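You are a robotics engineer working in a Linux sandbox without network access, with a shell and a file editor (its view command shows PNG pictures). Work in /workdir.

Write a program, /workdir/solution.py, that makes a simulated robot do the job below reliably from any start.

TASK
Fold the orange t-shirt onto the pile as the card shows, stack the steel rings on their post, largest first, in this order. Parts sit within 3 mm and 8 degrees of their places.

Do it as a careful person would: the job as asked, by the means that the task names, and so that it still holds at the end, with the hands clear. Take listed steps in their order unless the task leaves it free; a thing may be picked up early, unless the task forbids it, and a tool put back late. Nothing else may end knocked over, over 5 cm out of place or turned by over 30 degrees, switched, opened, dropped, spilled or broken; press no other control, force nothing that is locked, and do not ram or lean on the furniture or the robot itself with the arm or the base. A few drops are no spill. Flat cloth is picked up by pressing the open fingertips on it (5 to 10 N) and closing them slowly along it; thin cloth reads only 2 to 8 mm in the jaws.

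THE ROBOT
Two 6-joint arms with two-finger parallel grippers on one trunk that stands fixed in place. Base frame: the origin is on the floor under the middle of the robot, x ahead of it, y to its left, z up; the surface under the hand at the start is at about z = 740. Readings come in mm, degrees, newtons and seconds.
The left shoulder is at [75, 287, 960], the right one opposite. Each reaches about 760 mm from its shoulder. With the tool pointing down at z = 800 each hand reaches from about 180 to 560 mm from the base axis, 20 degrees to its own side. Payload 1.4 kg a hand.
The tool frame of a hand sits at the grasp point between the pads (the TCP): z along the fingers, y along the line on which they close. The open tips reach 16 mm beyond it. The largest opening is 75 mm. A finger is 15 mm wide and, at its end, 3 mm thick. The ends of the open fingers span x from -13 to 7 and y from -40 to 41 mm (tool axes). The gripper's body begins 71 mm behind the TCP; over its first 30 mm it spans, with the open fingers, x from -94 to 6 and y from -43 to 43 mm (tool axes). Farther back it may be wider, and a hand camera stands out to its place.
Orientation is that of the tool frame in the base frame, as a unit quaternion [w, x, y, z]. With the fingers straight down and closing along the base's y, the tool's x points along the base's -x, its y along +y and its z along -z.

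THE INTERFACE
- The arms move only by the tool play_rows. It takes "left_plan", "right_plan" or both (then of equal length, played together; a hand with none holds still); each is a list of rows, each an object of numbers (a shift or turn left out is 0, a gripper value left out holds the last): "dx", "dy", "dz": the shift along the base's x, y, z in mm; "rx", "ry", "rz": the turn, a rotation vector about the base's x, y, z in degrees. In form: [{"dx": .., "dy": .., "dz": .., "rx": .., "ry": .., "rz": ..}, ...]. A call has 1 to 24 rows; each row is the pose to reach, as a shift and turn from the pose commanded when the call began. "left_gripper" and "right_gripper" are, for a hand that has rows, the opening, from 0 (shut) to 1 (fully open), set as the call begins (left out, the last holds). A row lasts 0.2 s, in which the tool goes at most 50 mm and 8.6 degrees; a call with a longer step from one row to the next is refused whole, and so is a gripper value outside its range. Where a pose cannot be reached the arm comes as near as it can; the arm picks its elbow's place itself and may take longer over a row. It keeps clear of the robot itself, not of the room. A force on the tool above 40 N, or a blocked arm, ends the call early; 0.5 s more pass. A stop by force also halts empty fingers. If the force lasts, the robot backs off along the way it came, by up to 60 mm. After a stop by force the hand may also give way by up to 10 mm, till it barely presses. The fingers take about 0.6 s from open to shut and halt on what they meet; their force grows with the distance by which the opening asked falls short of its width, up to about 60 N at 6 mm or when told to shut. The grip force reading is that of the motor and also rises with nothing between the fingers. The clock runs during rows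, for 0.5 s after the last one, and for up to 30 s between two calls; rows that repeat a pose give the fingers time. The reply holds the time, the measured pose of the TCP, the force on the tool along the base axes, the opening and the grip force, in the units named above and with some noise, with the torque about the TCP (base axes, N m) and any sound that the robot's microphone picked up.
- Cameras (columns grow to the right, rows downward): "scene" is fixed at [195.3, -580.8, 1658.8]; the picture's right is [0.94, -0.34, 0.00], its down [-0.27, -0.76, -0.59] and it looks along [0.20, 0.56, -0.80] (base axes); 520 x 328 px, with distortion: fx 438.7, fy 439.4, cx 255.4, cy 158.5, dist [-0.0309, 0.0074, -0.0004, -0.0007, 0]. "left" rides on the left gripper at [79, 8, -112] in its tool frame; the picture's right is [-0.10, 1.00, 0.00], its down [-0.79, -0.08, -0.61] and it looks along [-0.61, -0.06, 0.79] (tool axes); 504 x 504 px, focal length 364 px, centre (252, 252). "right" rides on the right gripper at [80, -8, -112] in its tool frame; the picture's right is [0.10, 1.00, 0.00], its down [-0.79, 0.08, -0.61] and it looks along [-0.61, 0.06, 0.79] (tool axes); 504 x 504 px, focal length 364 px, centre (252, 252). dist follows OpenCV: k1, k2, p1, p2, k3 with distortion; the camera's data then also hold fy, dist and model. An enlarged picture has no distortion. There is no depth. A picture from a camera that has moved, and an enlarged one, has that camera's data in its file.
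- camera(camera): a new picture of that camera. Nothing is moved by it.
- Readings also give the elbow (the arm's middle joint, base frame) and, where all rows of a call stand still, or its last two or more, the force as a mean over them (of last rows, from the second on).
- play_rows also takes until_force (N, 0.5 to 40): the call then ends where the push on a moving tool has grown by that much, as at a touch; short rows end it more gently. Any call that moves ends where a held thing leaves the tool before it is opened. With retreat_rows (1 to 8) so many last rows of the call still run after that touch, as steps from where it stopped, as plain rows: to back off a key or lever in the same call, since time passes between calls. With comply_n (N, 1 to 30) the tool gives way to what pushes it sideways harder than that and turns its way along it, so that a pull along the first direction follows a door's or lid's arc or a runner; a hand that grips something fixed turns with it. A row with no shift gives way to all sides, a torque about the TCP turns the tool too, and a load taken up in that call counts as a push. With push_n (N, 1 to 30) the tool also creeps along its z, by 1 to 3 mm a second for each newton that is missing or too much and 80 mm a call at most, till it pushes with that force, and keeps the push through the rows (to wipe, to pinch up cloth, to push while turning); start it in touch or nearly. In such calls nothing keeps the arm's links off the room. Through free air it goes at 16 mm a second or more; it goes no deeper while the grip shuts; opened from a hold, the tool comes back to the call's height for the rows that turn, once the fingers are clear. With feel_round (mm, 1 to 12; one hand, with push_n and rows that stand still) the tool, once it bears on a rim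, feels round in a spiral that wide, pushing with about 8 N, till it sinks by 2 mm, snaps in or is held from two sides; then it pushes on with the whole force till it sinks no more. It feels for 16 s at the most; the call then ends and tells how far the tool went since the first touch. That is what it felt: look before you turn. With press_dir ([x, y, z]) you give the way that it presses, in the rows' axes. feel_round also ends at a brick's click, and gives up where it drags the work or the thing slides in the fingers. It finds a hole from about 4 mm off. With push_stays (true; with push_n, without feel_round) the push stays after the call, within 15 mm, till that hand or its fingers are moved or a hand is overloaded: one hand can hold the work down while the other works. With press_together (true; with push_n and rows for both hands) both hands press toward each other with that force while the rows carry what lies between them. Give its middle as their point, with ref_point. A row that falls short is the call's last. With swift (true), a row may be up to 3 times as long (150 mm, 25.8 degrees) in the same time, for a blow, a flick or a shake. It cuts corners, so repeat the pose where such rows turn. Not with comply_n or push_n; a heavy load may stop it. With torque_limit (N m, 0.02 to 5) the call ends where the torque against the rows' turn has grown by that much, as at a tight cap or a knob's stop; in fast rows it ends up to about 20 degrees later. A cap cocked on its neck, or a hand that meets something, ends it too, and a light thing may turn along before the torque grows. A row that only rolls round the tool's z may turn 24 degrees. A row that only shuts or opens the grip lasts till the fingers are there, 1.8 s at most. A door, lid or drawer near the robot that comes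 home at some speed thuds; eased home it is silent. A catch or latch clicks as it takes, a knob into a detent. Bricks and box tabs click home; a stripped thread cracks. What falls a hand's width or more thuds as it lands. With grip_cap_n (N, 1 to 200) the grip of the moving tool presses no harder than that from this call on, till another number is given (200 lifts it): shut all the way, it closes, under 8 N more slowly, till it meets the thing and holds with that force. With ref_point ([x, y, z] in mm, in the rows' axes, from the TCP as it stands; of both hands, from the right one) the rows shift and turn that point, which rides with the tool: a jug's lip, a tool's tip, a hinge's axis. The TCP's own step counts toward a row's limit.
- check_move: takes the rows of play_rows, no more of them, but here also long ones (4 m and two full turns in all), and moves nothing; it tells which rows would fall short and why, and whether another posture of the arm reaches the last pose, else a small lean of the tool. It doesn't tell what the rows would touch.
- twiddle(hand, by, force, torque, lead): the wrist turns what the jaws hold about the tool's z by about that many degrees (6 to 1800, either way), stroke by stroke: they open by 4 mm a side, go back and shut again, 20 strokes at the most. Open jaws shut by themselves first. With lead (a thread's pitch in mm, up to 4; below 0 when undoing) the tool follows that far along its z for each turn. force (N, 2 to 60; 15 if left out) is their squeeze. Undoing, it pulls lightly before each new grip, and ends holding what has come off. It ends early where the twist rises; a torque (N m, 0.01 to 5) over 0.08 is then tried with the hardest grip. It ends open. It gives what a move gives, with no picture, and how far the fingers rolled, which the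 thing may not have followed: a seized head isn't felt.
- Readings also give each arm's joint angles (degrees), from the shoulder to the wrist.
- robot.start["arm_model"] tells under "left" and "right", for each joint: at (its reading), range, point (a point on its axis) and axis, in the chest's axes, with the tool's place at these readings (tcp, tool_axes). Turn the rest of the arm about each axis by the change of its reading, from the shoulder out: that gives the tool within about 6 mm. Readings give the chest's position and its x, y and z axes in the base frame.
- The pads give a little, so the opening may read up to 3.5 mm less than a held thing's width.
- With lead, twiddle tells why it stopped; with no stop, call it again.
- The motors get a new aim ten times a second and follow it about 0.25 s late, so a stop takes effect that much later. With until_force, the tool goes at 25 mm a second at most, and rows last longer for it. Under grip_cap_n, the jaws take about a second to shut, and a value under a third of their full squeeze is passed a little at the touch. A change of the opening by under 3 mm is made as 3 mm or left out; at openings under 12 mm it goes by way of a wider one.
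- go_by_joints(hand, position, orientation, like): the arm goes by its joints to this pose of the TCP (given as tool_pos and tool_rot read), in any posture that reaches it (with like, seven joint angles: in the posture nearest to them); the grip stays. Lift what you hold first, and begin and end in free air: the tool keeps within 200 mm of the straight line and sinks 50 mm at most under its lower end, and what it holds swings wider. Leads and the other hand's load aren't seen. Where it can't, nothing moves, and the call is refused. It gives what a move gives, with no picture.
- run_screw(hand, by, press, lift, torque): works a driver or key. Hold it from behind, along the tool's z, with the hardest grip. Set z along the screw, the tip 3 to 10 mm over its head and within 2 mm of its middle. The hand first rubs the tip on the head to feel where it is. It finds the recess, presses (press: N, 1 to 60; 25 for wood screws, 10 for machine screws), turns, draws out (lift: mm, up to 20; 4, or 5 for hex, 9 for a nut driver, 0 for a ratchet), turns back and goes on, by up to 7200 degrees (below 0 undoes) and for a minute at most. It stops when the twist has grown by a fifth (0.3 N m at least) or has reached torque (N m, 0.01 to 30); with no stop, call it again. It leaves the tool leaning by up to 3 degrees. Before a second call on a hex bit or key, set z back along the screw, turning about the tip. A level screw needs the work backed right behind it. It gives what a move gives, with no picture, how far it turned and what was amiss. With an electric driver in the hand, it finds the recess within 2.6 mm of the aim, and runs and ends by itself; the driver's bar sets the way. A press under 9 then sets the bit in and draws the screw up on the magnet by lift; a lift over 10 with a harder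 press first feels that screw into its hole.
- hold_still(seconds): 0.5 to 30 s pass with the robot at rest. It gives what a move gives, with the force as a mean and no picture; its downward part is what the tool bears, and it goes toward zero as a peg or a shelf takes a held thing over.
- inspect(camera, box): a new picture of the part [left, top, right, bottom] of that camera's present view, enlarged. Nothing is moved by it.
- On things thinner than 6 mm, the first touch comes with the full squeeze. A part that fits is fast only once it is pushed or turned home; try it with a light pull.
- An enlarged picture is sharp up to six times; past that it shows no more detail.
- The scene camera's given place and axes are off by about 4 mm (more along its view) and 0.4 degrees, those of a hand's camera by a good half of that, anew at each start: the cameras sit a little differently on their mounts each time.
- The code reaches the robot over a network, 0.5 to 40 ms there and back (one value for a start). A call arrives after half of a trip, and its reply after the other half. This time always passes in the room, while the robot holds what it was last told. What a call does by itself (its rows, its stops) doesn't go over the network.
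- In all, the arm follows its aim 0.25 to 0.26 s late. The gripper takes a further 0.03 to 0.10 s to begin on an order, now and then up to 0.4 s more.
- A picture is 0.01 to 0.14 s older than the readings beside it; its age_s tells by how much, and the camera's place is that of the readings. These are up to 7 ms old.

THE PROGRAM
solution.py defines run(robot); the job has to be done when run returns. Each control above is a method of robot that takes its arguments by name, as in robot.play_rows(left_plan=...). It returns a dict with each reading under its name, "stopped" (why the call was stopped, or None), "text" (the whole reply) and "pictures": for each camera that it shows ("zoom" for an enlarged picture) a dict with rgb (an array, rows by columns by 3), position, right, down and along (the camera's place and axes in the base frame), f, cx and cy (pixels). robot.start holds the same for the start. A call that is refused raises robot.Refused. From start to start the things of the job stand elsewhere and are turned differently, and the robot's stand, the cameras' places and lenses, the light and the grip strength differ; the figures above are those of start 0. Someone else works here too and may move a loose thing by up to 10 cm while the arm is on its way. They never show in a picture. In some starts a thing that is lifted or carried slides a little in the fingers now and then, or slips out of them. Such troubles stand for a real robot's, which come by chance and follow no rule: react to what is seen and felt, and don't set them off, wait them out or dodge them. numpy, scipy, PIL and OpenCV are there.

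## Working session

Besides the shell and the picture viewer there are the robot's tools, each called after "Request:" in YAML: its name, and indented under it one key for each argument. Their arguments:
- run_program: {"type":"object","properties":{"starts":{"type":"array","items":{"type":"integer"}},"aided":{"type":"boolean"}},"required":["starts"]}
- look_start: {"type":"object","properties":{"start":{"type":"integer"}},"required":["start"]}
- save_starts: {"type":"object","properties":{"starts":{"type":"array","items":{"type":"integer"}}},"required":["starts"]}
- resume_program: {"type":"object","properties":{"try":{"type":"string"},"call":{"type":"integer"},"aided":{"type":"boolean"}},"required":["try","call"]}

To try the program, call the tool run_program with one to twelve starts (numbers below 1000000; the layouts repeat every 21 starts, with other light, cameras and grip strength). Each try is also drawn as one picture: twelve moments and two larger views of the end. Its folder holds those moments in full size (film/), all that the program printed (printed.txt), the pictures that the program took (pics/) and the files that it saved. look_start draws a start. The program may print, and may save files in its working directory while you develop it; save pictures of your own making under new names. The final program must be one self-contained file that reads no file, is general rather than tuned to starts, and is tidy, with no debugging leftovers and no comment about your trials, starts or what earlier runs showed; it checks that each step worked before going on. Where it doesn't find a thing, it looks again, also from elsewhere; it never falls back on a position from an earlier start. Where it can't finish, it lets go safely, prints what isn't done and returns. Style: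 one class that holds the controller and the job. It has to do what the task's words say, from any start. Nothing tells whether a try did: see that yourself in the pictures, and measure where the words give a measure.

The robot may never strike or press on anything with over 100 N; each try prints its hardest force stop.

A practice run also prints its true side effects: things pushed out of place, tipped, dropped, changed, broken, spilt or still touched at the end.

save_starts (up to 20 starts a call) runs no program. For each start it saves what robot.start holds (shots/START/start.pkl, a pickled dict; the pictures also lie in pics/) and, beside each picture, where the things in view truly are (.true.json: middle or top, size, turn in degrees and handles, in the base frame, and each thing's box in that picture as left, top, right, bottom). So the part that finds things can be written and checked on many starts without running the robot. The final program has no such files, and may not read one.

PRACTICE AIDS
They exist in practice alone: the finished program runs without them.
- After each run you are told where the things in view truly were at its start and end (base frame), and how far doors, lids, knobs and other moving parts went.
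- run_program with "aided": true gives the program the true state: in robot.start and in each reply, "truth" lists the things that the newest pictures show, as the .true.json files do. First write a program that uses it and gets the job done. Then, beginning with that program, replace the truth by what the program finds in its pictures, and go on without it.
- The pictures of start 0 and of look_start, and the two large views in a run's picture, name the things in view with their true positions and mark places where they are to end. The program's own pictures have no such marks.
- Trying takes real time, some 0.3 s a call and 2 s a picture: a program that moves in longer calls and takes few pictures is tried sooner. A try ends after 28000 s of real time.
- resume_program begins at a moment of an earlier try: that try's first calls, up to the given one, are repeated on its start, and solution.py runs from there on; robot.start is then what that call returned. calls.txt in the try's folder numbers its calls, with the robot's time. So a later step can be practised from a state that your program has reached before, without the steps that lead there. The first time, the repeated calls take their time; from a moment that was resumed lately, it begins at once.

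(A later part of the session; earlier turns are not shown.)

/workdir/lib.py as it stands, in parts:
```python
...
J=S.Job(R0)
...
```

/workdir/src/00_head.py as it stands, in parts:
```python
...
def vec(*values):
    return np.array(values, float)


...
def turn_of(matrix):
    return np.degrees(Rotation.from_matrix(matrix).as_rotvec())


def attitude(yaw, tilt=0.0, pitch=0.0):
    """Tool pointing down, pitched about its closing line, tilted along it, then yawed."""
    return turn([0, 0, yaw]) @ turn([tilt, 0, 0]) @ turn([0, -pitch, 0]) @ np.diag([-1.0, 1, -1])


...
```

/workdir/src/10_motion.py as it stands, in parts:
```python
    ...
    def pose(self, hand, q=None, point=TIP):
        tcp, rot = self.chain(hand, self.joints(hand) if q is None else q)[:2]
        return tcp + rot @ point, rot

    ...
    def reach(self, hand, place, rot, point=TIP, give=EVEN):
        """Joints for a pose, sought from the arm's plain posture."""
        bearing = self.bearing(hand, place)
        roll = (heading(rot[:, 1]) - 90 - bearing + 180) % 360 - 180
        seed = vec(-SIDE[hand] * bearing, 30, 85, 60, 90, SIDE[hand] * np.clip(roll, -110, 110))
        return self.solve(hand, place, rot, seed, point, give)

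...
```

```bash
cd /workdir; cat fake.py fk.py lib.py; cat mont2.py grid.py; ls runs | tail -30; nproc
```

```text
# kinematic stand-in, to catch coding errors before a real try
import pickle,json,glob,sys,os,importlib.util,numpy as np
n=int(sys.argv[1]); spec=importlib.util.spec_from_file_location('sol','/workdir/solution.py'); S=importlib.util.module_from_spec(spec); spec.loader.exec_module(S)
st=pickle.load(open(f'/workdir/shots/{n%21}/start.pkl','rb'))
th={}
for f in glob.glob(f'/workdir/shots/{n%21}/**/*.true.json',recursive=True):
    for t in json.load(open(f))['things']: th[(t['name'],t['centre'][2])]=t
st['truth']=list(th.values())
class R:
    start=st
    class Refused(Exception): pass
    def __init__(s): s.j=S.Job(s); s.st=dict(st); s.p={h:s.j.chain(h,s.j.joints(h))[:2] for h in S.HANDS}; s.q={h:s.j.joints(h) for h in S.HANDS}
    def play_rows(s,**a):
        for h in S.HANDS:
            if h+'_plan' in a:
                p0,R0=s.p[h]; assert 1<=len(a[h+'_plan'])<=24
                for r in a[h+'_plan']:
                    p=p0+[r['dx'],r['dy'],r['dz']]; Rr=S.turn([r['rx'],r['ry'],r['rz']])@R0
                    assert np.linalg.norm(p-s.p[h][0])<50 and np.linalg.norm(S.turn_of(Rr@s.p[h][1].T))<8.6
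                    s.p[h]=(p,Rr); s.q[h]=s.j.solve(h,p,Rr,s.q[h],np.zeros(3),(5,5,5))
                tip,rr=s.j.pose(h,s.q[h]); fl=743+abs(rr[2,1])*s.st[h+'_opening']/2
                if tip[2]<fl: p=p+[0,0,fl-tip[2]]; s.q[h]=s.j.solve(h,p,Rr,s.q[h],np.zeros(3),(5,5,5))
                s.st[h+'_joint angles']=np.insert(s.q[h],2,0).tolist(); s.st[h+'_tool_pos']=p.tolist(); s.st['clock']=round(s.st['clock']+.5+.2*len(a[h+'_plan']),1)
        return dict(s.st,stopped=None)
    def camera(s,camera): return dict(s.st,stopped=None)
d=f'/tmp/f_start{n}'; os.makedirs(d,exist_ok=True); os.chdir(d)
if hasattr(S,'FAKE'): S.FAKE()
if len(sys.argv)>2: exec(open(sys.argv[2]).read())
S.run(R())
import cv2
def pic(s,c):
    if c=='scene':
        p=dict(st['pictures']['scene']); return p
    j=s.j; tcp,rot=s.p[c]; sg=S.SIDE[c]
    ax=rot@np.array([[-.1*sg,1,0],[-.79,-.08*sg,-.61],[-.61,-.06*sg,.79]]).T; eye=tcp+rot@[79,8*sg,-112]
    im=np.full((504,504,3),190,np.uint8); v=dict(eye=eye,axes=ax,f=364,centre=np.array([251.5,251.5]))
    t=[t for t in st['truth'] if t['name']=='orange t-shirt'][0]; C=np.array(t['own_corners']); o=(C[0]+C[1])/2; yaw=S.heading(t['neck']-o)
    s.nb=getattr(s,'nb',0)+(c=='left' and tcp[2]>1000)
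    out=S.SHIRT if s.nb<3 else S.BOX*[440,185]+[220,0] if s.nb<5 else S.BOX*[225,185]+[170,-70]
    uv=np.dstack(np.meshgrid(np.arange(504.),np.arange(504.))); G=j.ground(v,uv,743); P=j.local([o[0],o[1],yaw],G)
    m=cv2.fillPoly(np.zeros((1000,1000),np.uint8),[np.int32(out+300)],1); m=cv2.remap(m,np.float32(P[...,0]+300),np.float32(P[...,1]+300),0)
    im[m>0]=(230,120,50)
    G=j.ground(v,uv,782); P=j.local([290,-150,3],G)
    if c=='right' or tcp[1]<-20:
        im[(abs(P[...,0])<110)&(abs(P[...,1])<90)]=(230,120,50); Q=P+[12,0]; im[(np.hypot(Q[...,0],Q[...,1])<36)&(Q[...,0]*Q[...,1]>0)]=(250,220,60)
    return dict(rgb=im,position=eye,right=ax[:,0],down=ax[:,1],along=ax[:,2],f=364,cx=252,cy=252)
R.camera=lambda s,camera: dict(s.st,stopped=None,pictures={camera:pic(s,camera)})
R.inspect=lambda s,camera,box: dict(s.st,stopped=None,pictures={'zoom':pic(s,camera)})
pr=R.play_rows
def play(s,**a):
    r=pr(s,**a)
    for h in S.HANDS:
        if h+'_gripper' in a: s.st[h+'_opening']=r[h+'_opening']=max(3,75*a[h+'_gripper'])
    return dict(r,text='')
R.play_rows=play

lb=S.Job.left_behind; cnt=[0]
def lbf(s,*a):
    lb(s,*a); cnt[0]+=1; return cnt[0]==1
S.Job.left_behind=lbf
import cv2,numpy as np,glob,pickle,importlib.util,re,json,ast
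np.set_printoptions(precision=1,suppress=True,linewidth=170)
spec=importlib.util.spec_from_file_location('sol','/workdir/solution.py'); S=importlib.util.module_from_spec(spec); spec.loader.exec_module(S)
globals().update({k:v for k,v in vars(S).items() if not k.startswith('__')})
class R0: start=pickle.load(open('/workdir/shots/0/start.pkl','rb'))
J=S.Job(R0)
def camview(h,q):
    tcp,rot=J.chain(h,q)[:2]; sg=SIDE[h]
    ax=rot@np.array([[-.1*sg,1,0],[-.79,-.08*sg,-.61],[-.61,-.06*sg,.79]]).T
    return dict(eye=tcp+rot@[79,8*sg,-112],axes=ax,f=364,centre=np.array([251.5,251.5]),on_hand=True,rgb=np.zeros((504,504,3)),pivot=tcp)
import sys,cv2,numpy as np
# mont2.py run starts names scale
run,sts,names,sc=sys.argv[1],sys.argv[2].split(','),sys.argv[3].split(','),float(sys.argv[4])
rows=[]
for s in sts:
    r=[]
    for n in names:
        im=cv2.imread(f'runs/{run}_start{s}/{n}.png')
        if im is None: im=np.zeros((660,504,3),np.uint8)
        if len(sys.argv)>5: im=im[:330] if sys.argv[5]=='a' else im[330:]
        im=cv2.resize(im,None,fx=sc,fy=sc,interpolation=cv2.INTER_AREA); cv2.putText(im,s+' '+n,(3,14),0,.45,(0,255,0),1); r.append(im)
    H=max(i.shape[0] for i in r); rows.append(np.hstack([np.pad(i,((0,H-i.shape[0]),(0,0),(0,0))) for i in r]))
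W=max(i.shape[1] for i in rows)
cv2.imwrite('pics/m.png',np.vstack([np.pad(i,((0,0),(0,W-i.shape[1]),(0,0))) for i in rows]))
import sys,glob,cv2,numpy as np,re
# grid.py runprefix names(,) cols scale
ds=sorted(glob.glob(f'runs/{sys.argv[1]}*'),key=lambda d:(d.split('_')[0],int(re.search(r'start(\d+)',d).group(1)))); ims=[]; sc=float(sys.argv[4]); cols=int(sys.argv[3])
for d in ds:
    for n in sys.argv[2].split(','):
        for f in sorted(glob.glob(f'{d}/{n}.png')):
            im=cv2.resize(cv2.imread(f),None,fx=sc,fy=sc,interpolation=cv2.INTER_AREA)
            cv2.putText(im,d[5:].replace('start','')+' '+f.split('/')[-1][:-4],(3,14),0,.45,(0,255,0),1); ims.append(im)
H=max(i.shape[0] for i in ims); W=max(i.shape[1] for i in ims)
ims=[np.pad(i,((0,H-i.shape[0]),(0,W-i.shape[1]),(0,0))) for i in ims]
while len(ims)%cols: ims.append(ims[0]*0)
cv2.imwrite('pics/m.png',np.vstack([np.hstack(ims[i:i+cols]) for i in range(0,len(ims),cols)]))
030_start1670
030_start1692
030_start1715
030_start1740
030_start1762
031_start1512
031_start1786
031_start1808
031_start1831
031_start1853
031_start1876
031_start1898
031_start1922
031_start1944
031_start1967
031_start1992
031_start2014
032_start1
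033_start2019
033_start2043
033_start2067
033_start2089
033_start2113
033_start2136
033_start2158
033_start2180
033_start2203
033_start2209
033_start2234
033_start2249
2
```

```bash
cd /workdir; ls -d src_*; grep -n "def take_edge" -A48 src_025/35_fold.py 2>/dev/null || ls runs/025*/; grep -n "def pinch" -A16 src_025/35_fold.py;  grep -n "def pair" -A10 src_025/35_fold.py; grep -n "def turn_over" -A40 src_025/35_fold.py
```

```text
src_019
src_020
src_022
src_025
src_027
src_030
src_031
141:    def take_edge(self, edge, half, width, tilt, inside, force, steps):
142-        """Takes the cloth's near end by its corners; the near finger of each hand gathers it.
143-
144-        Gives where the hands hold it, along and across, and at what level they have met the table."""
145-        cos, sin = np.cos(np.radians(tilt)), -np.sin(np.radians(tilt))
146-        ends, sides = np.zeros(2), vec(1, -1) * (half - GRIP_IN)
147-
148-        def poses(height):
149-            return self.pair(edge, ends + inside + width / 2 * cos, height + width / 2 * sin, sides, tilt)
150-
151-        for hand, target in poses(95).items():
152-            self.travel({hand: target}, width, give=LEVEL)
153-        self.move(poses(38), pace=20, hold=1, give=LEVEL)
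154-        self.settle(HANDS, 4, 1)
155-        ends, sides = np.transpose([self.corner(hand, edge, half, 4) for hand in HANDS])
156-        levels = vec(4, 4)
157-        for last in (False, True):
158-            self.touch_down(poses(levels), force, LEVEL)
159-            tips = np.array([self.pose(hand)[0] for hand in HANDS])
160-            levels = tips[:, 2] - TABLE - width / 2 * sin - 2
161-            seen = vec(*(self.corner(hand, edge, half, level)[1] for hand, level in zip(HANDS, levels)))
162-            if last or np.abs(seen - self.local(edge, tips)[:, 1]).max() < 8:
163-                break
164-            self.move(poses(levels + 36), pace=12, give=LEVEL)
165-            sides = seen
166-        slide = self.frame(edge)[1] @ vec(cos, 0, -0.6 * sin) * width / 2
167-        if not self.pinch(HANDS, width, slide, force, steps):
168-            return None
169-        return ends + inside + width * cos, sides, levels
170-
171-    def fold_hem(self, hem, half):
172-        """Lifts the hem, which draws the collar within reach, and lays it on the shoulders."""
173-        o = self.o
174-        width, tilt, inside, force = o['hem']
175-        held = self.take_edge(hem, half, width, tilt, inside, force, 2)
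176-        if held is None:
177-            return False
178-        (ends, sides, levels), lift, taken = held, 280, width + inside
179-        spread = sides + (2, -2)
180-        self.carry([self.pair(hem, ends + (taken + 10 - ends) * share, levels + 3 + lift * share, spread,
181-                              tilt + (-25 - tilt) * share) for share in np.linspace(0, 1, 11)[1:]])
182-        shoulders = LENGTH - 196
183-        end, leaf = shoulders - o['short'], 190 - taken
184-        spine, last = end - leaf, self.trailing(hem, end + 25, 22, spread, 44)
185-        path = [self.pair(hem, (taken + 10) * (1 - share) + spine * share, levels + lift + (leaf - lift) * share,
186-                          spread, -25) for share in (0.25, 0.5, 0.75, 1)]
187-        path += [self.pair(hem, spine + leaf * np.sin(a), levels + 22 + (leaf - 22) * np.cos(a) ** 1.5, spread,
188-                           -25 + (last + 25) * a / 1.3) for a in np.linspace(0, 0.9, 8)[1:]]
189-        self.carry(path + [self.pair(hem, end - 30, levels + 62, spread, last)], hold=1)
41:    def pinch(self, hands, width, slide, force, steps):
42-        """Shuts the jaws, which bear on the cloth, in steps while the hands slide on by so much."""
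43-        starts = {hand: self.aim(hand) for hand in hands}
44-        for share in np.linspace(0, 1, steps + 1)[1:]:
45-            self.follow({hand: [(self.at_level(hand, place + slide * share) + (slide[2] / steps - 1) * UP, rot)]
46-                         for hand, (place, rot) in starts.items()}, width * (1 - share), int(share),
47-                        give=LEVEL, force=force * (SLIDING * unit(flat(slide)) - UP))
48-        if max(self.opening(hand) for hand in hands) > 14:
49-            self.grip(hands, 0, 2)
50-        return all(self.opening(hand) > 0.8 for hand in hands)
51-
52-    def turn_in(self, side, edge, slant, fold, lean, arch, bulge, level):
53-        """Pinches an edge of the spread shirt, which faces the hem by a slant, and lays it over a fold."""
54-        hand, width = 'left', 30
55-        origin, axes = self.frame(self.shirt)
56-        along, out = axes[:, 0], side * axes[:, 1]
57-        cos, sin = np.cos(np.radians(slant)), np.sin(np.radians(slant))
111:    def pair(self, pose, ahead, height, spread, tilt=0.0, pitch=29.0):
112-        """Poses for both hands side by side, their jaws closing along a frame's x."""
113-        origin, axes = self.frame(pose)
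114-        return {hand: (origin + axes @ place, axes @ turn([0, lean, 0]) @ attitude(-90 * SIDE[hand], 0, back))
115-                for hand, *place, lean, back in zip(HANDS, *np.broadcast_arrays(ahead, spread, height, tilt, pitch))}
116-
117-    def trailing(self, pose, ahead, height, spread, pitch):
118-        """How far each hand can lean over forward here, without being pitched by more than this."""
119-        tilts = np.arange(self.o['t1'], -11, -5)
120-        return vec(*(next((tilt for tilt in tilts if self.can_reach(
121-            hand, *self.pair(pose, ahead, height, spread, tilt, pitch)[hand], self.bend + 1)), tilts[-1])
206:    def turn_over(self, collar, length, half):
207-        """Hangs the packet from its shoulders and lays it on the pile, fold first."""
208-        o = self.o
209-        width, tilt, inside, force = o['top']
210-        held = self.take_edge(collar, half, width, tilt, inside, force, 4)
211-        if held is None:
212-            return False
213-        (ends, sides, levels), taken = held, 9 + inside + width * np.cos(np.radians(tilt))
214-        hang, spread = length - taken, sides + (2, -2)
215-        self.carry([self.pair(collar, ends + 6 * k, levels + 6 + 22 * k, spread, tilt) for k in (1, 2, 3)], hold=1)
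216-        left = [self.left_behind(hand, collar, 30) for hand in HANDS]
217-        self.carry([self.pair(collar, ends + (taken - ends) * share + 18, 72 + (hang + 14) * share, spread,
218-                              tilt + (-25 - tilt) * share) for share in np.linspace(0, 1, 9)[1:]])
219-        spread = spread - spread.mean()
220-        near = -PILE[0] / 2 - o['drag']
221-        here, there = self.ahead(collar, taken + 18), self.ahead(self.pile, near)
222-        pitch = vec(np.interp(self.pile[1], (-230, -130), (42, 30)), 29)
223-        self.carry([self.pair(here + (there - here) * share, 0, hang + 86, spread, -25, 29 + (pitch - 29) * share)
224-                    for share in (1 - np.cos(np.linspace(0, np.pi, 19)[1:])) / 2], hold=3)
225-        end = PILE[0] / 2 - taken + o['over']
226-        last = self.trailing(self.pile, end + 30, 62, spread, 50)
227-        path = [self.pair(self.pile, near, hang + 86 - k * 14, spread, -25, pitch) for k in (1, 2, 3)]
228-        path += [self.pair(self.pile, near + (end - near) * (1 - (1 - share) ** 1.6),
229-                           42 + o['low'] + (hang + 2 - o['low']) * (1 - share) ** 1.15, spread, -25 + (last + 25) * share, pitch)
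230-                 for share in np.linspace(0, 1, 17)[1:]]
231-        self.carry(path)
232-        self.let_go(HANDS, self.frame(self.pile)[1][:, 0], o['open'], taken + 10, o['up'])
233-        return True
234-
235-    def ahead(self, pose, distance):
236-        return pose + distance * vec(*self.frame(pose)[1][:2, 0], 0)
237-
238-    def fold_shirt(self):
239-        self.bend, o = 52, self.o
240-        self.find_shirt()
241-        for side in (-1, 1):
242-            for _ in range(3):
243-                if self.fold_side(side):
244-                    break
245-                self.follow_shirt()
246-            if side < 0:
```

```bash
cd /workdir; for d in runs/033_start*; do echo == $d; grep -n -E "^\{|behind|  held|lifted|UNFIN|STOP" $d/log.txt | cut -c1-230 | head -24; done
```

```text
== runs/033_start2019
1:{'short': 50, 'bite': 60, 'lean': 28, 'low': 26, 'up': 0, 'open': 30, 'near': -112, 'sweep': 45, 'cuffup': 0, 'pats': ((60, 0), (-10, 0), (-75, 0))}
32:  held {'left': array([42.6, 82.8,  1.1]), 'right': array([ 26.1, -83.5,  -0.4])} [[18, -62, 10], [45, 83, 12], [348, 0, 25], [356, 6, 12], [421, -4, 2]] top 41.0
53:  held {'left': array([44. , 63.3,  3.7]), 'right': array([ 42.9, -64.1,   0.9])} [[45, 72, 31], [35, -66, 35], [75, -1, 17], [69, -9, 9], [10, 4, 2]] top 42.0
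55:  lifted [[71, 74, 98], [65, -66, 101], [80, -3, 30], [72, -9, 14], [15, 8, 25]] top 105.0
56:  behind left True
57:  behind right False
62:  held {'left': array([56. , 69.6,  4.7])} [[55, 76, 23], [38, -65, 40], [80, -1, 18], [76, -7, 10], [17, 12, 2]] top 43.0
64:  lifted [[82, 78, 92], [65, -66, 101], [83, -2, 31], [78, -6, 15], [25, 16, 30]] top 107.0
65:  behind left True
66:  behind right False
71:  held {'left': array([60.8, 68.1,  4.3])} [[60, 73, 18], [39, -66, 42], [81, -1, 17], [79, -7, 10], [20, 14, 2]] top 45.0
73:  lifted [[87, 73, 87], [65, -67, 101], [84, -2, 32], [81, -6, 16], [29, 17, 32]] top 106.0
74:  behind left True
75:  behind right False
78:UNFINISHED the folded shirt could not be picked up
644:STOP 743 stopped in row 1 (right hand): the force on the tool passed its limit at 40 N (the readings are from after the stop); the commanded pose is now the measured one
670:STOP 806 stopped in row 3 (right hand): the force on the tool passed its limit at 40 N (the readings are from after the stop); the commanded pose is now the measured one
682:UNFINISHED the 40 mm ring is not on the post
== runs/033_start2043
1:{'short': 60, 'bite': 60, 'lean': 10, 'low': 26, 'up': 0, 'open': 30, 'near': -112, 'sweep': 45, 'cuffup': 6, 'pats': ((60, 0), (-10, 0), (-75, 0))}
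32:  held {'left': array([36.3, 66.6,  1.2]), 'right': array([ 33.2, -68.3,   3.5])} [[26, -56, 11], [40, 65, 12], [359, -26, 29], [343, 56, 8], [424, -5, 2]] top 33.0
53:  held {'left': array([52.4, 62.1,  1.8]), 'right': array([ 47.5, -67.7,   6.4])} [[54, 60, 23], [42, -63, 15], [90, 45, 9], [81, -64, 5], [17, 7, 5]] top 39.0
55:  lifted [[82, 61, 89], [69, -62, 79], [92, 42, 13], [91, -67, 19], [31, 4, 41]] top 99.0
56:  behind left True
57:  behind right False
62:  held {'left': array([68.2, 57.3,  3.2])} [[70, 65, 18], [45, -64, 20], [105, 41, 10], [90, -69, 5], [26, 5, 2]] top 39.0
64:  lifted [[96, 66, 85], [70, -63, 79], [103, 38, 13], [94, -71, 20], [38, 3, 41]] top 97.0
65:  behind left True
66:  behind right False
71:  held {'left': array([78.3, 56. ,  4.8])} [[81, 65, 16], [45, -61, 20], [115, 37, 10], [91, -70, 5], [34, 9, 3]] top 38.0
73:  lifted [[109, 65, 83], [69, -64, 81], [112, 34, 14], [96, -75, 22], [44, 4, 41]] top 93.0
74:  behind left True
75:  behind right False
78:UNFINISHED the folded shirt could not be picked up
== runs/033_start2067
1:{'short': 50, 'bite': 70, 'lean': 28, 'low': 40, 'up': -10, 'open': 30, 'near': -112, 'sweep': 45, 'cuffup': 6, 'pats': ((60, 0), (-10, 0), (-75, 0))}
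32:  held {'left': array([46.1, 75. ,  2.3]), 'right': array([ 15.2, -49.1,   9. ])} [[20, -51, 8], [47, 82, 6], [353, -24, 25], [351, 12, 15], [422, 0, 2]] top 48.0
53:  held {'left': array([61.4, 62.8,  4.4]), 'right': array([ 43. , -40. ,  11.3])} [[58, 62, 28], [48, -52, 41], [89, 47, 9], [76, -4, 10], [18, 8, 7]] top 48.0
55:  lifted [[84, 64, 93], [75, -53, 105], [101, 48, 34], [94, -4, 44], [37, -5, 51]] top 113.0
56:  behind left True
57:  behind right False
62:  held {'left': array([74.1, 65.3,  3.3])} [[71, 75, 22], [51, -53, 47], [97, 47, 8], [80, -4, 9], [24, 9, 7]] top 55.0
64:  lifted [[96, 77, 87], [76, -56, 103], [97, 41, 14], [94, -8, 37], [46, -3, 43]] top 110.0
65:  behind left True
66:  behind right False
71:  held {'left': array([80.3, 66.6,  4.7])} [[77, 90, 26], [53, -54, 48], [104, 45, 7], [84, -6, 9], [31, 7, 2]] top 55.0
73:  lifted [[103, 92, 91], [76, -53, 104], [117, 47, 43], [103, -3, 52], [46, 1, 52]] top 112.0
74:  behind left False
75:  behind right False
== runs/033_start2089
1:{'short': 60, 'bite': 70, 'lean': 28, 'low': 26, 'up': 0, 'open': 30, 'near': -122, 'sweep': 45, 'cuffup': 0, 'pats': ((60, 0), (-10, 0), (-75, 0))}
9:UNFINISHED the sleeves were not found
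28:    except Unfinished as e: print('UNFINISHED',e); b.let_go(HANDS,FREE,60)
== runs/033_start2113
1:{'short': 50, 'bite': 60, 'lean': 10, 'low': 26, 'up': 0, 'open': 30, 'near': -122, 'sweep': 60, 'cuffup': 0, 'pats': ((60, 0), (-10, 0), (-75, 0))}
32:  held {'left': array([47. , 68.5, -0.3]), 'right': array([ 26.6, -51.6,   7.6])} [[27, -48, 6], [46, 57, 12], [362, 22, 36], [365, 10, 16], [421, 6, 2]] top 47.0
53:  held {'left': array([52.2, 61.7,  1.7]), 'right': array([ 39.5, -48.6,   8.4])} [[51, 41, 28], [31, -39, 19], [64, -15, 14], [66, -7, 10], [16, 7, 12]] top 46.0
55:  lifted [[77, 43, 89], [60, -42, 88], [74, -12, 41], [73, -4, 32], [37, 14, 58]] top 107.0
56:  behind left False
57:  behind right False
77:STOP 186 stopped in row 6 (right hand): the held thing left the tool; the commanded pose is now the measured one
== runs/033_start2136
1:{'short': 60, 'bite': 60, 'lean': 28, 'low': 40, 'up': -10, 'open': 30, 'near': -122, 'sweep': 60, 'cuffup': 6, 'pats': ((60, 0), (-10, 0), (-75, 0))}
33:  held {'left': array([40.7, 78.8,  0.7]), 'right': array([  8.1, -88.3,   1.8])} [[4, -62, 11], [41, 72, 13], [360, -9, 38], [358, 0, 17], [422, -3, 2]] top 41.0
55:  held {'left': array([43.5, 72.5,  3.1]), 'right': array([ 43.3, -79.2,   5.2])} [[59, 70, 18], [60, -69, 17], [76, 18, 17], [77, -2, 11], [32, 7, 9]] top 42.0
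57:  lifted [[94, 71, 66], [96, -67, 64], [92, 18, 44], [91, -2, 39], [63, 6, 78]] top 86.0
58:  behind left False
59:  behind right False
== runs/033_start2158
1:{'short': 50, 'bite': 70, 'lean': 28, 'low': 26, 'up': 0, 'open': 50, 'near': -112, 'sweep': 60, 'cuffup': 6, 'pats': ((60, 0), (-10, 0), (-75, 0))}
36:  held {'left': array([43.7, 88.5,  3.9]), 'right': array([ 10.6, -63.2,   4.6])} [[-2, -35, 6], [44, 78, 11], [352, -36, 20], [351, 5, 19], [421, 0, 2]] top 35.0
58:  held {'left': array([59. , 79.8,  4.9]), 'right': array([ 53.7, -64. ,   7.2])} [[32, 55, 25], [53, -64, 29], [80, 41, 10], [78, -2, 12], [36, 6, 11]] top 44.0
60:  lifted [[59, 55, 88], [78, -65, 89], [97, 43, 47], [96, -1, 47], [63, 6, 72]] top 100.0
61:  behind left False
62:  behind right False
82:STOP 210 stopped in row 6 (right hand): the held thing left the tool; the commanded pose is now the measured one
121:STOP 273 stopped in row 1 (right hand): the held thing left the tool; the commanded pose is now the measured one
== runs/033_start2180
1:{'short': 60, 'bite': 70, 'lean': 10, 'low': 26, 'up': 0, 'open': 50, 'near': -112, 'sweep': 60, 'cuffup': 0, 'pats': ((60, 0), (-10, 0), (-75, 0))}
33:  held {'left': array([45.5, 81.9,  5.4]), 'right': array([ 28.2, -32.6,  13.9])} [[29, -46, 9], [43, 79, 11], [364, 2, 29], [349, 24, 13], [420, -5, 2]] top 38.0
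59:  held {'left': array([60.5, 63.3,  5.2]), 'right': array([ 47.8, -32.9,  12.2])} [[126, 82, 35], [32, -4, 17], [85, 43, 18], [73, -4, 14], [32, 20, 6]] top 57.0
61:  lifted [[152, 83, 37], [72, 0, 93], [115, 43, 57], [101, -4, 60], [60, 20, 72]] top 107.0
62:  behind left False
63:  behind right False
== runs/033_start2203
1:{'short': 50, 'bite': 60, 'lean': 28, 'low': 40, 'up': -10, 'open': 50, 'near': -112, 'sweep': 32, 'cuffup': 0, 'pats': ((60, 0), (-10, 0), (-75, 0))}
33:  held {'left': array([46.7, 72. ,  2.6]), 'right': array([ 36.4, -58.9,   9.1])} [[35, -65, 7], [45, 69, 13], [347, -60, 20], [336, 53, 13], [434, -2, 2]] top 26.0
55:  held {'left': array([51.2, 76.2,  5.9]), 'right': array([ 42.1, -49.3,  13. ])} [[47, 65, 21], [43, -53, 20], [99, 62, 9], [99, -54, 10], [13, 12, 2]] top 40.0
57:  lifted [[77, 70, 89], [68, -55, 90], [100, 62, 12], [100, -55, 11], [12, 11, 2]] top 99.0
58:  behind left True
59:  behind right True
67:  held {'left': array([63.7, 85.3,  5.5]), 'right': array([ 44.5, -45.9,  11.8])} [[54, 79, 11], [45, -47, 34], [110, 66, 9], [95, -50, 9], [27, 23, 9]] top 43.0
69:  lifted [[79, 87, 80], [72, -50, 104], [106, 61, 21], [110, -53, 33], [43, 0, 47]] top 113.0
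70:  behind left True
71:  behind right False
77:  held {'left': array([64.4, 83.5,  6.8])} [[62, 98, 12], [47, -48, 40], [111, 64, 9], [98, -52, 10], [28, 18, 10]] top 49.0
79:  lifted [[91, 103, 78], [72, -51, 102], [108, 59, 20], [108, -54, 31], [43, 0, 46]] top 111.0
80:  behind left True
81:  behind right False
84:UNFINISHED the folded shirt could not be picked up
== runs/033_start2209
1:{'short': 60, 'bite': 60, 'lean': 28, 'low': 26, 'up': 0, 'open': 50, 'near': -122, 'sweep': 32, 'cuffup': 6, 'pats': ((60, 0), (-10, 0), (-75, 0))}
33:  held {'left': array([38.3, 63.2,  4.6]), 'right': array([ 20.3, -38.2,  11.5])} [[24, -45, 10], [37, 58, 11], [369, -2, 41], [355, -2, 18], [427, 0, 2]] top 44.0
57:  held {'left': array([48.8, 70.5,  3.7]), 'right': array([ 51.7, -32.7,  15.5])} [[52, 74, 22], [57, -42, 13], [69, 36, 14], [82, 18, 10], [18, 15, 2]] top 42.0
59:  lifted [[79, 79, 88], [85, -42, 81], [72, 37, 21], [85, 18, 14], [26, 18, 29]] top 88.0
60:  behind left True
61:  behind right False
66:  held {'left': array([56.2, 73.9,  4.1])} [[58, 86, 23], [59, -42, 18], [80, 43, 12], [91, 22, 10], [43, 27, 10]] top 43.0
68:  lifted [[87, 91, 89], [86, -39, 79], [101, 47, 52], [105, 27, 39], [67, 38, 72]] top 89.0
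69:  behind left False
70:  behind right False
== runs/033_start2234
1:{'short': 50, 'bite': 70, 'lean': 10, 'low': 26, 'up': 0, 'open': 50, 'near': -122, 'sweep': 32, 'cuffup': 6, 'pats': ((60, 0), (-10, 0), (-75, 0))}
32:  held {'left': array([42.2, 81.8,  4.8]), 'right': array([ 28.2, -51.4,  12.8])} [[31, -60, 3], [43, 82, 13], [342, -46, 17], [344, 0, 17], [423, -6, 2]] top 31.0
53:  held {'left': array([52.3, 70.3,  7.4]), 'right': array([ 46.1, -29.8,  14.1])} [[51, 82, 27], [44, -42, 41], [88, 54, 10], [84, 9, 11], [16, 14, 8]] top 57.0
55:  lifted [[78, 85, 95], [72, -44, 105], [90, 52, 16], [93, 8, 26], [34, 4, 42]] top 121.0
56:  behind left True
57:  behind right False
62:  held {'left': array([63.8, 70.4,  7.4])} [[52, 92, 30], [49, -45, 49], [94, 55, 9], [90, 7, 14], [21, 9, 3]] top 64.0
64:  lifted [[78, 94, 96], [70, -43, 104], [95, 55, 17], [97, 8, 28], [33, 2, 34]] top 120.0
65:  behind left True
66:  behind right False
71:  held {'left': array([68.9, 74.2,  8.4])} [[34, 92, 21], [50, -44, 48], [100, 58, 9], [94, 9, 16], [24, 13, 3]] top 64.0
73:  lifted [[40, 68, 73], [71, -44, 103], [99, 55, 15], [99, 8, 27], [36, 4, 34]] top 119.0
74:  behind left True
75:  behind right False
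78:UNFINISHED the folded shirt could not be picked up
328:STOP 452 stopped in row 5 (right hand): the held thing left the tool; the commanded pose is now the measured one
418:STOP 548 stopped in row 6 (right hand): the held thing left the tool; the commanded pose is now the measured one
== runs/033_start2249
1:{'short': 60, 'bite': 70, 'lean': 28, 'low': 40, 'up': -10, 'open': 50, 'near': -122, 'sweep': 32, 'cuffup': 0, 'pats': ((60, 0), (-10, 0), (-75, 0))}
32:  held {'left': array([43.6, 66.8,  7.6]), 'right': array([ 34.2, -62.9,   6.7])} [[28, -58, 12], [42, 71, 9], [353, -5, 40], [361, -15, 15], [422, -7, 2]] top 46.0
54:  held {'left': array([55.8, 60.6, 10.2]), 'right': array([ 52.6, -57.8,  10.6])} [[54, 54, 22], [48, -65, 16], [79, 26, 15], [68, 21, 13], [22, 0, 4]] top 39.0
56:  lifted [[80, 54, 90], [74, -70, 75], [92, 25, 47], [84, 22, 48], [35, -13, 52]] top 99.0
57:  behind left False
58:  behind right False
78:STOP 191 stopped in row 6 (right hand): the held thing left the tool; the commanded pose is now the measured one
265:STOP 382 stopped in row 6 (right hand): the held thing left the tool; the commanded pose is now the measured one
315:STOP 430 stopped in row 5 (right hand): the held thing left the tool; the commanded pose is now the measured one
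```

```bash
cd /workdir; python3 mont2.py 033 2209,2249,2113,2158 o1,o2,o3,o4,o5,res1 0.6; ls runs/033_start2209 | head -80 | tr '\n' ' '
```

```text
calls.txt ck_hem.pkl ck_turn.pkl film film.png h0.png h2.png h3.png hp.png log.txt o0.png o1.png o2.png o3.png o4.png o5.png pics printed.txt res0.png res1.png side.png solution.py t0.png t1.png t2.png t3.png tl.png tll.png tp.png v001_pright.pkl v002_pright.pkl v003_pright.pkl v004_scene.pkl v005_left.pkl v006_left.pkl v007_left.pkl v008_left.pkl v009_left.pkl v010_left.pkl v011_left.pkl v012_hleft.pkl v013_hright.pkl v014_hleft.pkl v015_hright.pkl v016_hleft.pkl v017_hright.pkl v018_left.pkl v019_left.pkl v020_left.pkl v021_right.pkl v022_tleft.pkl v023_tright.pkl v024_tleft.pkl v025_tright.pkl v026_tright.pkl v027_tright.pkl v028_tleft.pkl v029_tright.pkl v030_tleft.pkl v031_tleft.pkl v032_tleft.pkl v033_tright.pkl v034_right.pkl v035_right.pkl v036_right.pkl v037_right.pkl v038_right.pkl v039_zoom.pkl v040_right.pkl v041_right.pkl v042_zoom.pkl v043_zoom.pkl v044_zoom.pkl v045_zoom.pkl v046_zoom.pkl v047_right.pkl v048_right.pkl v049_right.pkl v050_right.pkl v051_zoom.pkl 
```

View /workdir/pics/m.png

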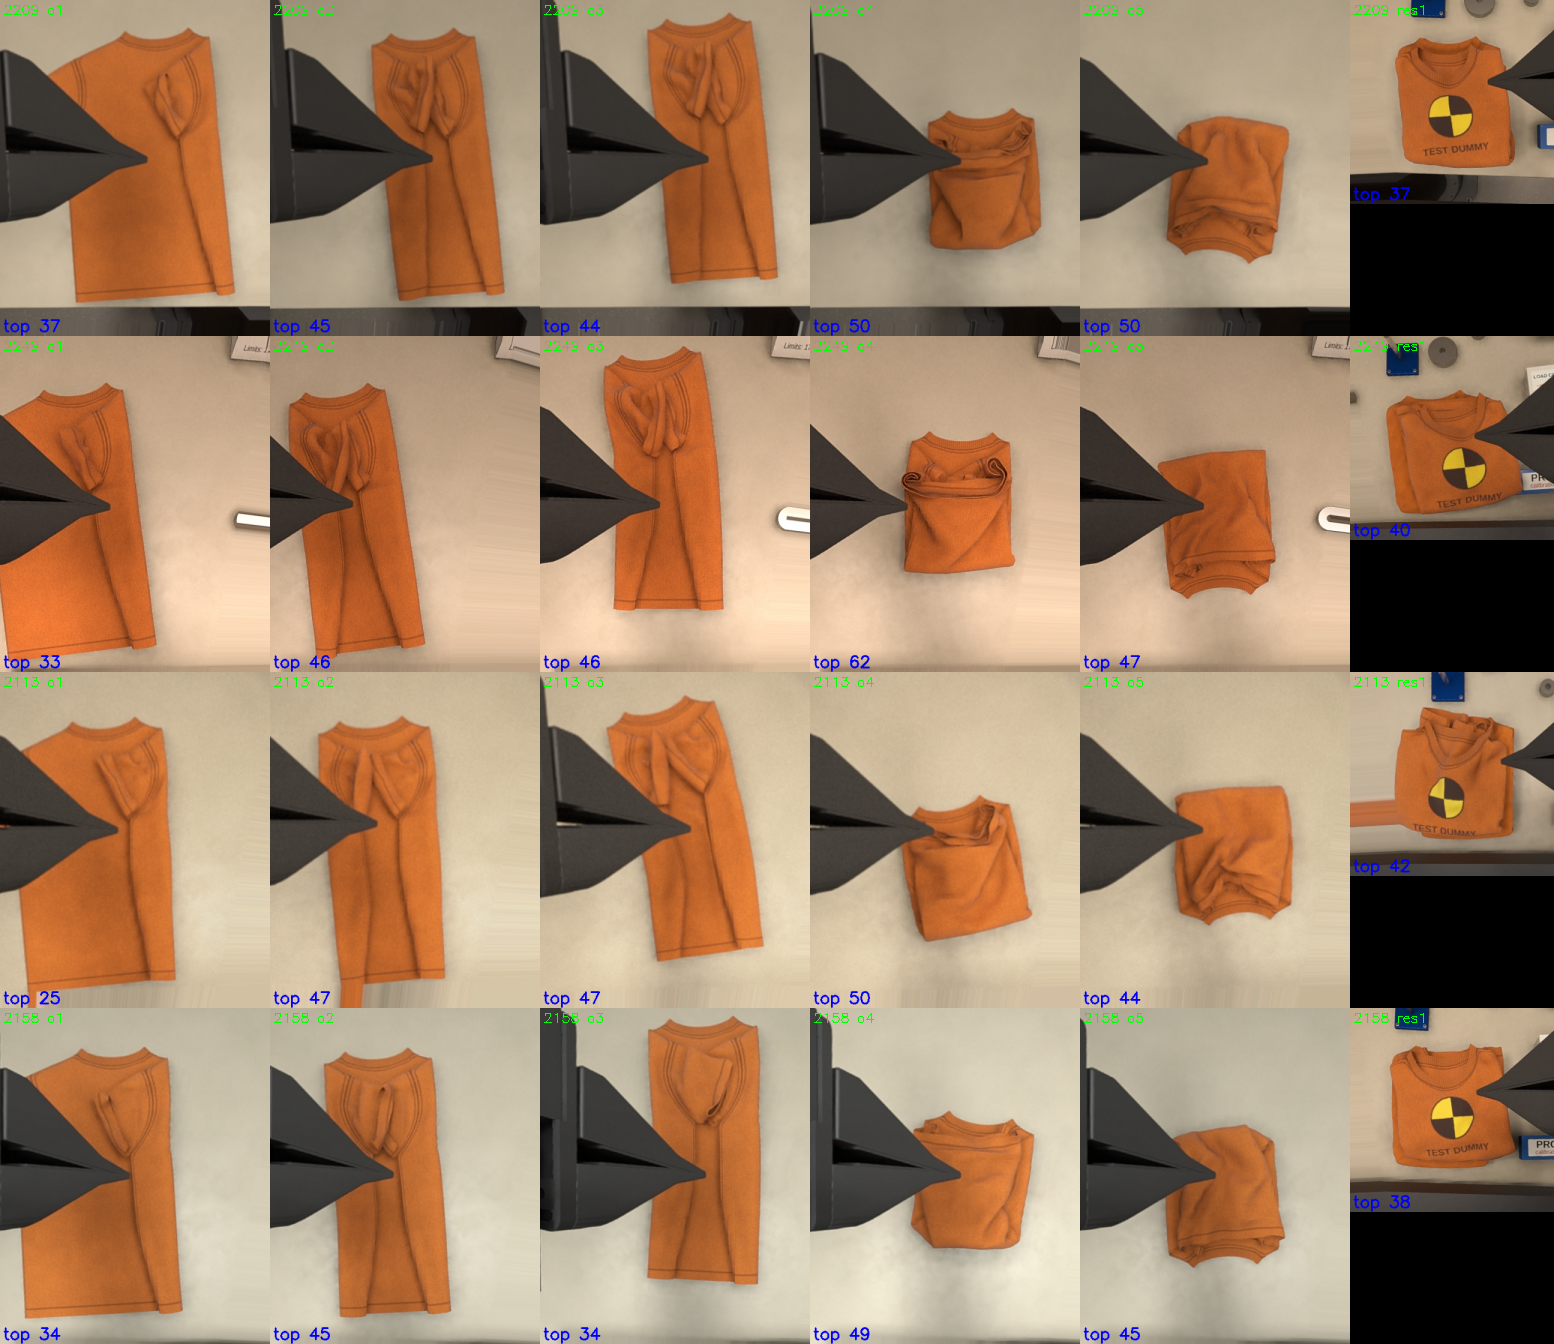

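```bash
cd /workdir; grep -n "def fold_hem" -A32 src_031/35_fold.py; grep -n "def let_go" -A12 src_031/35_fold.py; grep -n "let_go" src_031/35_fold.py; for d in runs/031_start*; do echo == $d; grep -E "^\{" $d/log.txt | cut -c1-260; grep -E "  laid|  freed|^o[1-4]" $d/log.txt | head -6 | cut -c1-200; done
```

```text
202:    def fold_hem(self, hem, half):
203-        """Lifts the hem, which draws the collar within reach, and lays it on the shoulders."""
204-        held = self.take_edge(hem, half, 1, 38, 3, -2, 4, 0.6)
205-        if held is None:
206-            return False
207-        (ends, sides, levels), lift, start = held, 280, 46
208-        spread = sides + (2, -2)
209-        self.carry([self.pair(hem, ends + (start - ends) * share, levels + 3 + lift * share, spread, -25 * share)
210-                    for share in np.linspace(0, 1, 11)[1:]])
211-        shoulders, leaf = LENGTH - 196, 154
212-        end = shoulders - self.o['short'] + vec(-3, 3)
213-        spine = end - leaf
214-        path = [self.pair(hem, start + (spine - start) * share, levels + lift + (leaf - lift) * share, spread, -25)
215-                for share in (0.25, 0.5, 0.75, 1)]
216-        path += [self.pair(hem, spine + leaf * np.sin(angle), levels + 22 + (leaf - 22) * np.cos(angle) ** 1.5,
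217-                           spread, -25) for angle in np.linspace(0, 0.9, 8)[1:]]
218-        self.carry(path + [self.pair(hem, end - 30, levels + 62, spread, -25)], hold=1)
219-        ends, sides = np.transpose([self.corner(hand, self.ahead(hem, shoulders), half, level, -1)
220-                                    for hand, level in zip(HANDS, levels)])
221-        spread = sides.mean() + vec(0.5, -0.5) * np.clip(np.ptp(sides), np.ptp(spread) - 2, np.ptp(spread) + 6)
222-        ends = end + ends.mean() + np.clip(ends - ends.mean(), -4, 4)
223-        self.carry([self.pair(hem, ends - back, levels + height, spread, -25)
224-                    for back, height in ((20, 54), (10, 44), (3, 35), (0, 29))])
225-        self.let_go(HANDS, 8 * UP - 10 * self.frame(hem)[1][:, 0], 34)
226-        return True
227-
228-    def over_pile(self, ahead, height, spread, tilt):
229-        """Poses for both hands over the pile."""
230-        return self.pair(self.pile, ahead, height, spread, tilt, vec(np.interp(self.pile[1], (-230, -130), (42, 30)), 29))
231-
232-    def turn_over(self, collar, length, half):
233-        """Hangs the packet from its shoulders, with the hem pinched to them, and lays it on the pile."""
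234-        o = self.o
113:    def let_go(self, hands, back, width):
114-        """Opens the jaws, draws them back out of the cloth, and lifts them."""
115-        self.grip(hands, width)
116-        ways = [back / 2, back + 6 * UP, back + 22 * UP, back + 45 * UP, back + 75 * UP]
117-        self.follow({hand: [(self.aim(hand)[0] + way, self.aim(hand)[1]) for way in ways] for hand in hands},
118-                    give=(1.2, 1.2, 2))
119-
120-    def shove(self, hand, yaw, start, end, spin=0.0, force=8):
121-        """Slides and spins the cloth under a hand's open fingertips."""
122-        self.travel({hand: (start + 90 * UP, attitude(yaw))}, OPEN, give=LEVEL)
123-        self.move({hand: (start + 45 * UP, attitude(yaw))}, pace=25, give=LEVEL)
124-        self.touch_down({hand: (start + 5 * UP, attitude(yaw))}, force, LEVEL)
125-        count = int(max(abs(spin) / 8, apart(start, end) / 14)) + 1
99:            self.let_go([hand], FREE, width)
110:        self.let_go([hand], 22 * side * self.over_cuff(side, 1)[:, 1] + 6 * UP, 28)
113:    def let_go(self, hands, back, width):
199:        self.let_go(HANDS, FREE, width)
225:        self.let_go(HANDS, 8 * UP - 10 * self.frame(hem)[1][:, 0], 34)
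254:        self.let_go(HANDS, 10 * UP + 25 * self.frame(self.pile)[1][:, 0], 60)
== runs/031_start1512
{'short': 40, 'bite': 42, 'tilt': 10, 'slide': 0.6, 'lean': 0, 'low': 26, 'force': 4}
o1 [[191, 215, 7], [183, 459, 2], [529, 547, 2], [523, 359, 17], [617, 295, 2]] top 24.0
o2 [[191, 215, 7], [186, 379, 7], [514, 242, 22], [523, 360, 11], [616, 300, 2]] top 29.0
o3 [[254, 172, 7], [270, 335, 7], [579, 164, 21], [595, 282, 10], [683, 217, 2]] top 24.0
  laid [[187, -58, 46], [202, 81, 23], [145, -54, 10], [160, 67, 6], [246, -1, 2]] top 54.0
  freed [[266, -59, 4], [249, 97, 27], [145, -54, 11], [160, 67, 7], [246, -1, 2]] top 48.0
o4 [[523, 173, 4], [515, 331, 27], [402, 186, 11], [425, 306, 7], [506, 232, 2]] top 48.0
== runs/031_start1786
{'short': 28, 'bite': 42, 'tilt': 22, 'slide': 0.6, 'lean': 0, 'low': 26, 'force': 8}
o1 [[197, 208, 6], [168, 441, 2], [505, 554, 2], [549, 322, 24], [611, 309, 2]] top 31.0
o2 [[198, 209, 6], [178, 360, 7], [543, 291, 24], [546, 327, 21], [609, 317, 2]] top 38.0
o3 [[263, 143, 6], [252, 295, 7], [603, 218, 28], [610, 259, 20], [672, 252, 2]] top 39.0
  laid [[226, -42, 38], [208, 78, 31], [188, -12, 15], [191, 31, 17], [249, 19, 2]] top 54.0
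  freed [[270, -43, 18], [267, 89, 17], [187, -14, 17], [190, 30, 19], [250, 17, 2]] top 39.0
o4 [[521, 195, 18], [507, 327, 17], [436, 218, 17], [436, 263, 19], [496, 255, 2]] top 39.0
== runs/031_start1808
{'short': 40, 'bite': 54, 'tilt': 16, 'slide': 0.6, 'lean': 0, 'low': 26, 'force': 8}
o1 [[200, 191, 7], [166, 434, 2], [501, 560, 2], [540, 311, 25], [615, 319, 2]] top 29.0
o2 [[201, 192, 7], [188, 345, 6], [550, 309, 43], [543, 317, 19], [614, 326, 2]] top 45.0
o3 [[252, 156, 7], [265, 304, 6], [606, 238, 43], [603, 244, 18], [674, 250, 2]] top 47.0
  laid [[218, -85, 34], [211, 39, 28], [213, -60, 18], [208, -40, 11], [277, -45, 2]] top 49.0
  freed [[219, -83, 49], [209, 40, 34], [213, -59, 22], [208, -39, 13], [278, -44, 2]] top 60.0
o4 [[472, 152, 49], [454, 275, 34], [464, 176, 22], [458, 196, 13], [528, 195, 2]] top 60.0
== runs/031_start1831
{'short': 28, 'bite': 54, 'tilt': 10, 'slide': 0.6, 'lean': 0, 'low': 34, 'force': 4}
o1 [[227, 86, 7], [206, 327, 2], [545, 434, 2], [567, 218, 22], [647, 187, 2]] top 29.0
o2 [[227, 88, 7], [223, 236, 6], [574, 162, 31], [568, 217, 14], [646, 194, 2]] top 44.0
o3 [[260, 83, 7], [264, 231, 6], [609, 140, 31], [605, 197, 14], [682, 172, 2]] top 34.0
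  laid [[235, -62, 31], [232, 75, 28], [205, -37, 13], [200, 26, 10], [275, -3, 2]] top 49.0
  freed [[288, -61, 23], [259, 73, 23], [204, -36, 15], [199, 27, 12], [275, -3, 2]] top 40.0
o4 [[545, 104, 23], [510, 238, 23], [460, 125, 15], [452, 189, 12], [529, 161, 2]] top 40.0
== runs/031_start1853
{'short': 40, 'bite': 42, 'tilt': 22, 'slide': 0.6, 'lean': 20, 'low': 34, 'force': 4}
o1 [[238, 232, 7], [224, 473, 2], [567, 567, 2], [570, 374, 16], [660, 317, 2]] top 25.0
o2 [[241, 238, 7], [253, 368, 6], [608, 300, 25], [570, 379, 11], [660, 324, 2]] top 30.0
o3 [[247, 183, 7], [271, 311, 5], [613, 226, 26], [577, 306, 11], [668, 252, 2]] top 27.0
  laid [[209, -44, 34], [209, 82, 25], [197, -16, 10], [170, 73, 5], [252, 7, 2]] top 52.0
  freed [[266, -29, 20], [229, 81, 26], [196, -16, 14], [170, 74, 7], [253, 7, 2]] top 44.0
o4 [[514, 211, 20], [476, 322, 26], [444, 223, 14], [417, 314, 7], [500, 248, 2]] top 44.0
== runs/031_start1876
{'short': 28, 'bite': 42, 'tilt': 16, 'slide': 0.6, 'lean': 20, 'low': 34, 'force': 8}
o1 [[203, 181, 7], [181, 420, 2], [521, 525, 2], [553, 286, 28], [622, 278, 2]] top 31.0
o2 [[204, 181, 7], [190, 336, 7], [550, 267, 38], [555, 289, 19], [620, 287, 2]] top 44.0
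o3 [[261, 124, 7], [260, 279, 6], [608, 197, 38], [614, 218, 19], [678, 217, 2]] top 41.0
  laid [[231, -54, 33], [227, 88, 28], [201, -8, 25], [206, 15, 16], [267, 12, 2]] top 54.0
  freed [[280, -41, 24], [235, 80, 39], [200, -8, 28], [206, 15, 17], [266, 12, 2]] top 44.0
o4 [[534, 164, 24], [483, 285, 39], [453, 193, 28], [457, 217, 17], [517, 217, 2]] top 44.0
== runs/031_start1898
{'short': 40, 'bite': 54, 'tilt': 10, 'slide': 1.0, 'lean': 20, 'low': 26, 'force': 8}
o1 [[193, 210, 6], [168, 444, 2], [507, 553, 2], [544, 321, 28], [611, 307, 2]] top 34.0
o2 [[197, 212, 6], [185, 357, 6], [535, 330, 47], [547, 325, 20], [610, 315, 2]] top 50.0
o3 [[262, 168, 6], [269, 312, 6], [605, 258, 46], [619, 250, 20], [682, 238, 2]] top 49.0
  laid [[214, -58, 37], [208, 78, 33], [192, 11, 28], [197, 12, 14], [258, -3, 2]] top 55.0
  freed [[264, -52, 21], [228, 85, 32], [189, 12, 34], [197, 13, 16], [258, -3, 2]] top 52.0
o4 [[523, 190, 21], [485, 327, 31], [447, 254, 34], [455, 255, 16], [516, 239, 2]] top 52.0
== runs/031_start1922
{'short': 28, 'bite': 54, 'tilt': 22, 'slide': 1.0, 'lean': 20, 'low': 26, 'force': 4}
o1 [[207, 142, 6], [183, 378, 2], [524, 484, 2], [532, 290, 16], [625, 237, 2]] top 25.0
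o2 [[208, 142, 6], [193, 284, 7], [535, 179, 23], [529, 294, 14], [623, 246, 2]] top 25.0
o3 [[259, 82, 6], [254, 225, 7], [586, 105, 22], [582, 222, 14], [675, 174, 2]] top 25.0
  laid [[215, -73, 38], [212, 53, 33], [156, -67, 10], [164, 52, 9], [247, -11, 2]] top 51.0
  freed [[264, -67, 24], [250, 56, 19], [155, -67, 11], [164, 52, 10], [247, -11, 2]] top 51.0
o4 [[510, 99, 24], [492, 223, 19], [402, 95, 11], [406, 215, 10], [492, 155, 2]] top 51.0
== runs/031_start1944
{'short': 40, 'bite': 42, 'tilt': 16, 'slide': 1.0, 'lean': -15, 'low': 26, 'force': 4}
o1 [[206, 254, 6], [179, 458, 2], [518, 563, 2], [556, 339, 26], [618, 315, 2]] top 29.0
o2 [[206, 255, 6], [195, 349, 6], [554, 304, 35], [562, 330, 14], [618, 321, 2]] top 44.0
o3 [[271, 188, 6], [261, 282, 6], [614, 237, 33], [622, 267, 14], [678, 262, 2]] top 40.0
  laid [[190, -30, 33], [184, 62, 34], [168, -10, 15], [178, 17, 9], [232, 8, 2]] top 55.0
  freed [[250, -15, 17], [215, 76, 23], [166, -11, 18], [178, 17, 10], [232, 8, 2]] top 56.0
o4 [[505, 235, 17], [462, 324, 23], [421, 232, 18], [430, 262, 10], [485, 257, 2]] top 56.0
== runs/031_start1967
{'short': 28, 'bite': 42, 'tilt': 10, 'slide': 1.0, 'lean': -15, 'low': 34, 'force': 8}
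o1 [[188, 120, 7], [168, 372, 2], [508, 480, 2], [532, 210, 18], [610, 233, 2]] top 29.0
o2 [[189, 122, 7], [184, 287, 6], [542, 233, 44], [534, 211, 16], [609, 238, 2]] top 46.0
o3 [[273, 42, 7], [257, 206, 6], [602, 194, 45], [599, 171, 16], [667, 215, 2]] top 46.0
  laid [[238, -135, 29], [72, -184, 3], [227, -72, 34], [222, -85, 15], [288, -46, 2]] top 50.0
  freed [[268, -123, 37], [73, -185, 3], [227, -72, 34], [221, -85, 15], [288, -45, 2]] top 48.0
o4 [[544, 65, 37], [367, -36, 3], [494, 107, 34], [491, 93, 15], [549, 146, 2]] top 48.0
== runs/031_start1992
{'short': 40, 'bite': 54, 'tilt': 22, 'slide': 1.0, 'lean': -15, 'low': 34, 'force': 8}
o1 [[205, 232, 7], [192, 476, 2], [535, 572, 2], [532, 385, 16], [630, 323, 2]] top 24.0
o2 [[207, 233, 7], [206, 386, 7], [547, 270, 22], [527, 386, 16], [629, 332, 2]] top 26.0
o3 [[253, 184, 7], [270, 336, 6], [595, 191, 22], [580, 307, 16], [679, 250, 2]] top 26.0
  laid [[189, -89, 36], [192, 57, 34], [143, -80, 10], [141, 38, 11], [230, -33, 2]] top 51.0
  freed [[251, -82, 22], [233, 54, 22], [142, -81, 11], [141, 39, 12], [230, -33, 2]] top 40.0
o4 [[506, 172, 22], [489, 309, 22], [397, 174, 11], [397, 295, 12], [485, 221, 2]] top 40.0
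== runs/031_start2014
{'short': 28, 'bite': 54, 'tilt': 16, 'slide': 1.0, 'lean': -15, 'low': 34, 'force': 4}
o1 [[192, 122, 7], [178, 365, 2], [521, 462, 2], [524, 269, 14], [616, 212, 2]] top 23.0
o2 [[193, 124, 7], [188, 278, 6], [526, 154, 21], [523, 274, 10], [615, 218, 2]] top 24.0
o3 [[256, 73, 7], [257, 228, 6], [589, 95, 21], [585, 215, 10], [677, 161, 2]] top 24.0
  laid [[228, -74, 31], [220, 67, 31], [177, -64, 11], [174, 58, 5], [263, -1, 2]] top 48.0
  freed [[274, -70, 25], [247, 67, 25], [177, -64, 12], [175, 58, 7], [263, -1, 2]] top 49.0
o4 [[518, 87, 25], [489, 224, 25], [421, 91, 12], [417, 214, 7], [506, 156, 2]] top 49.0
```

```bash
cd /workdir; cat > /tmp/t1.py <<'E'
from lib import *
J.bend=52
for pile in ((288,-175),(285,-98),(341,-236),(305,-255),(287,-106)):
    for yaw in (0,45,90,-45):
        out=[]
        for pitch in (-10,-20,-28,-35):
            rot=attitude(yaw,0,pitch); p=vec(*pile,812)
            q=J.reach('right',p,rot); at,now=J.pose('right',q)
            out.append((pitch,round(float(np.linalg.norm(turn_of(now@rot.T))),1),int(q[2]),int(q[3]),int(q[4])))
        print(pile,yaw,out)
E
PYTHONPATH=. python3 /tmp/t1.py
```

```text
Traceback (most recent call last):
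  File "/tmp/t1.py", line 1, in <module>
    from lib import *
  File "/workdir/lib.py", line 1, in <module>
    import cv2,numpy as np,glob,pickle,importlib.util,re,json,ast
ModuleNotFoundError: No module named 'cv2'
```

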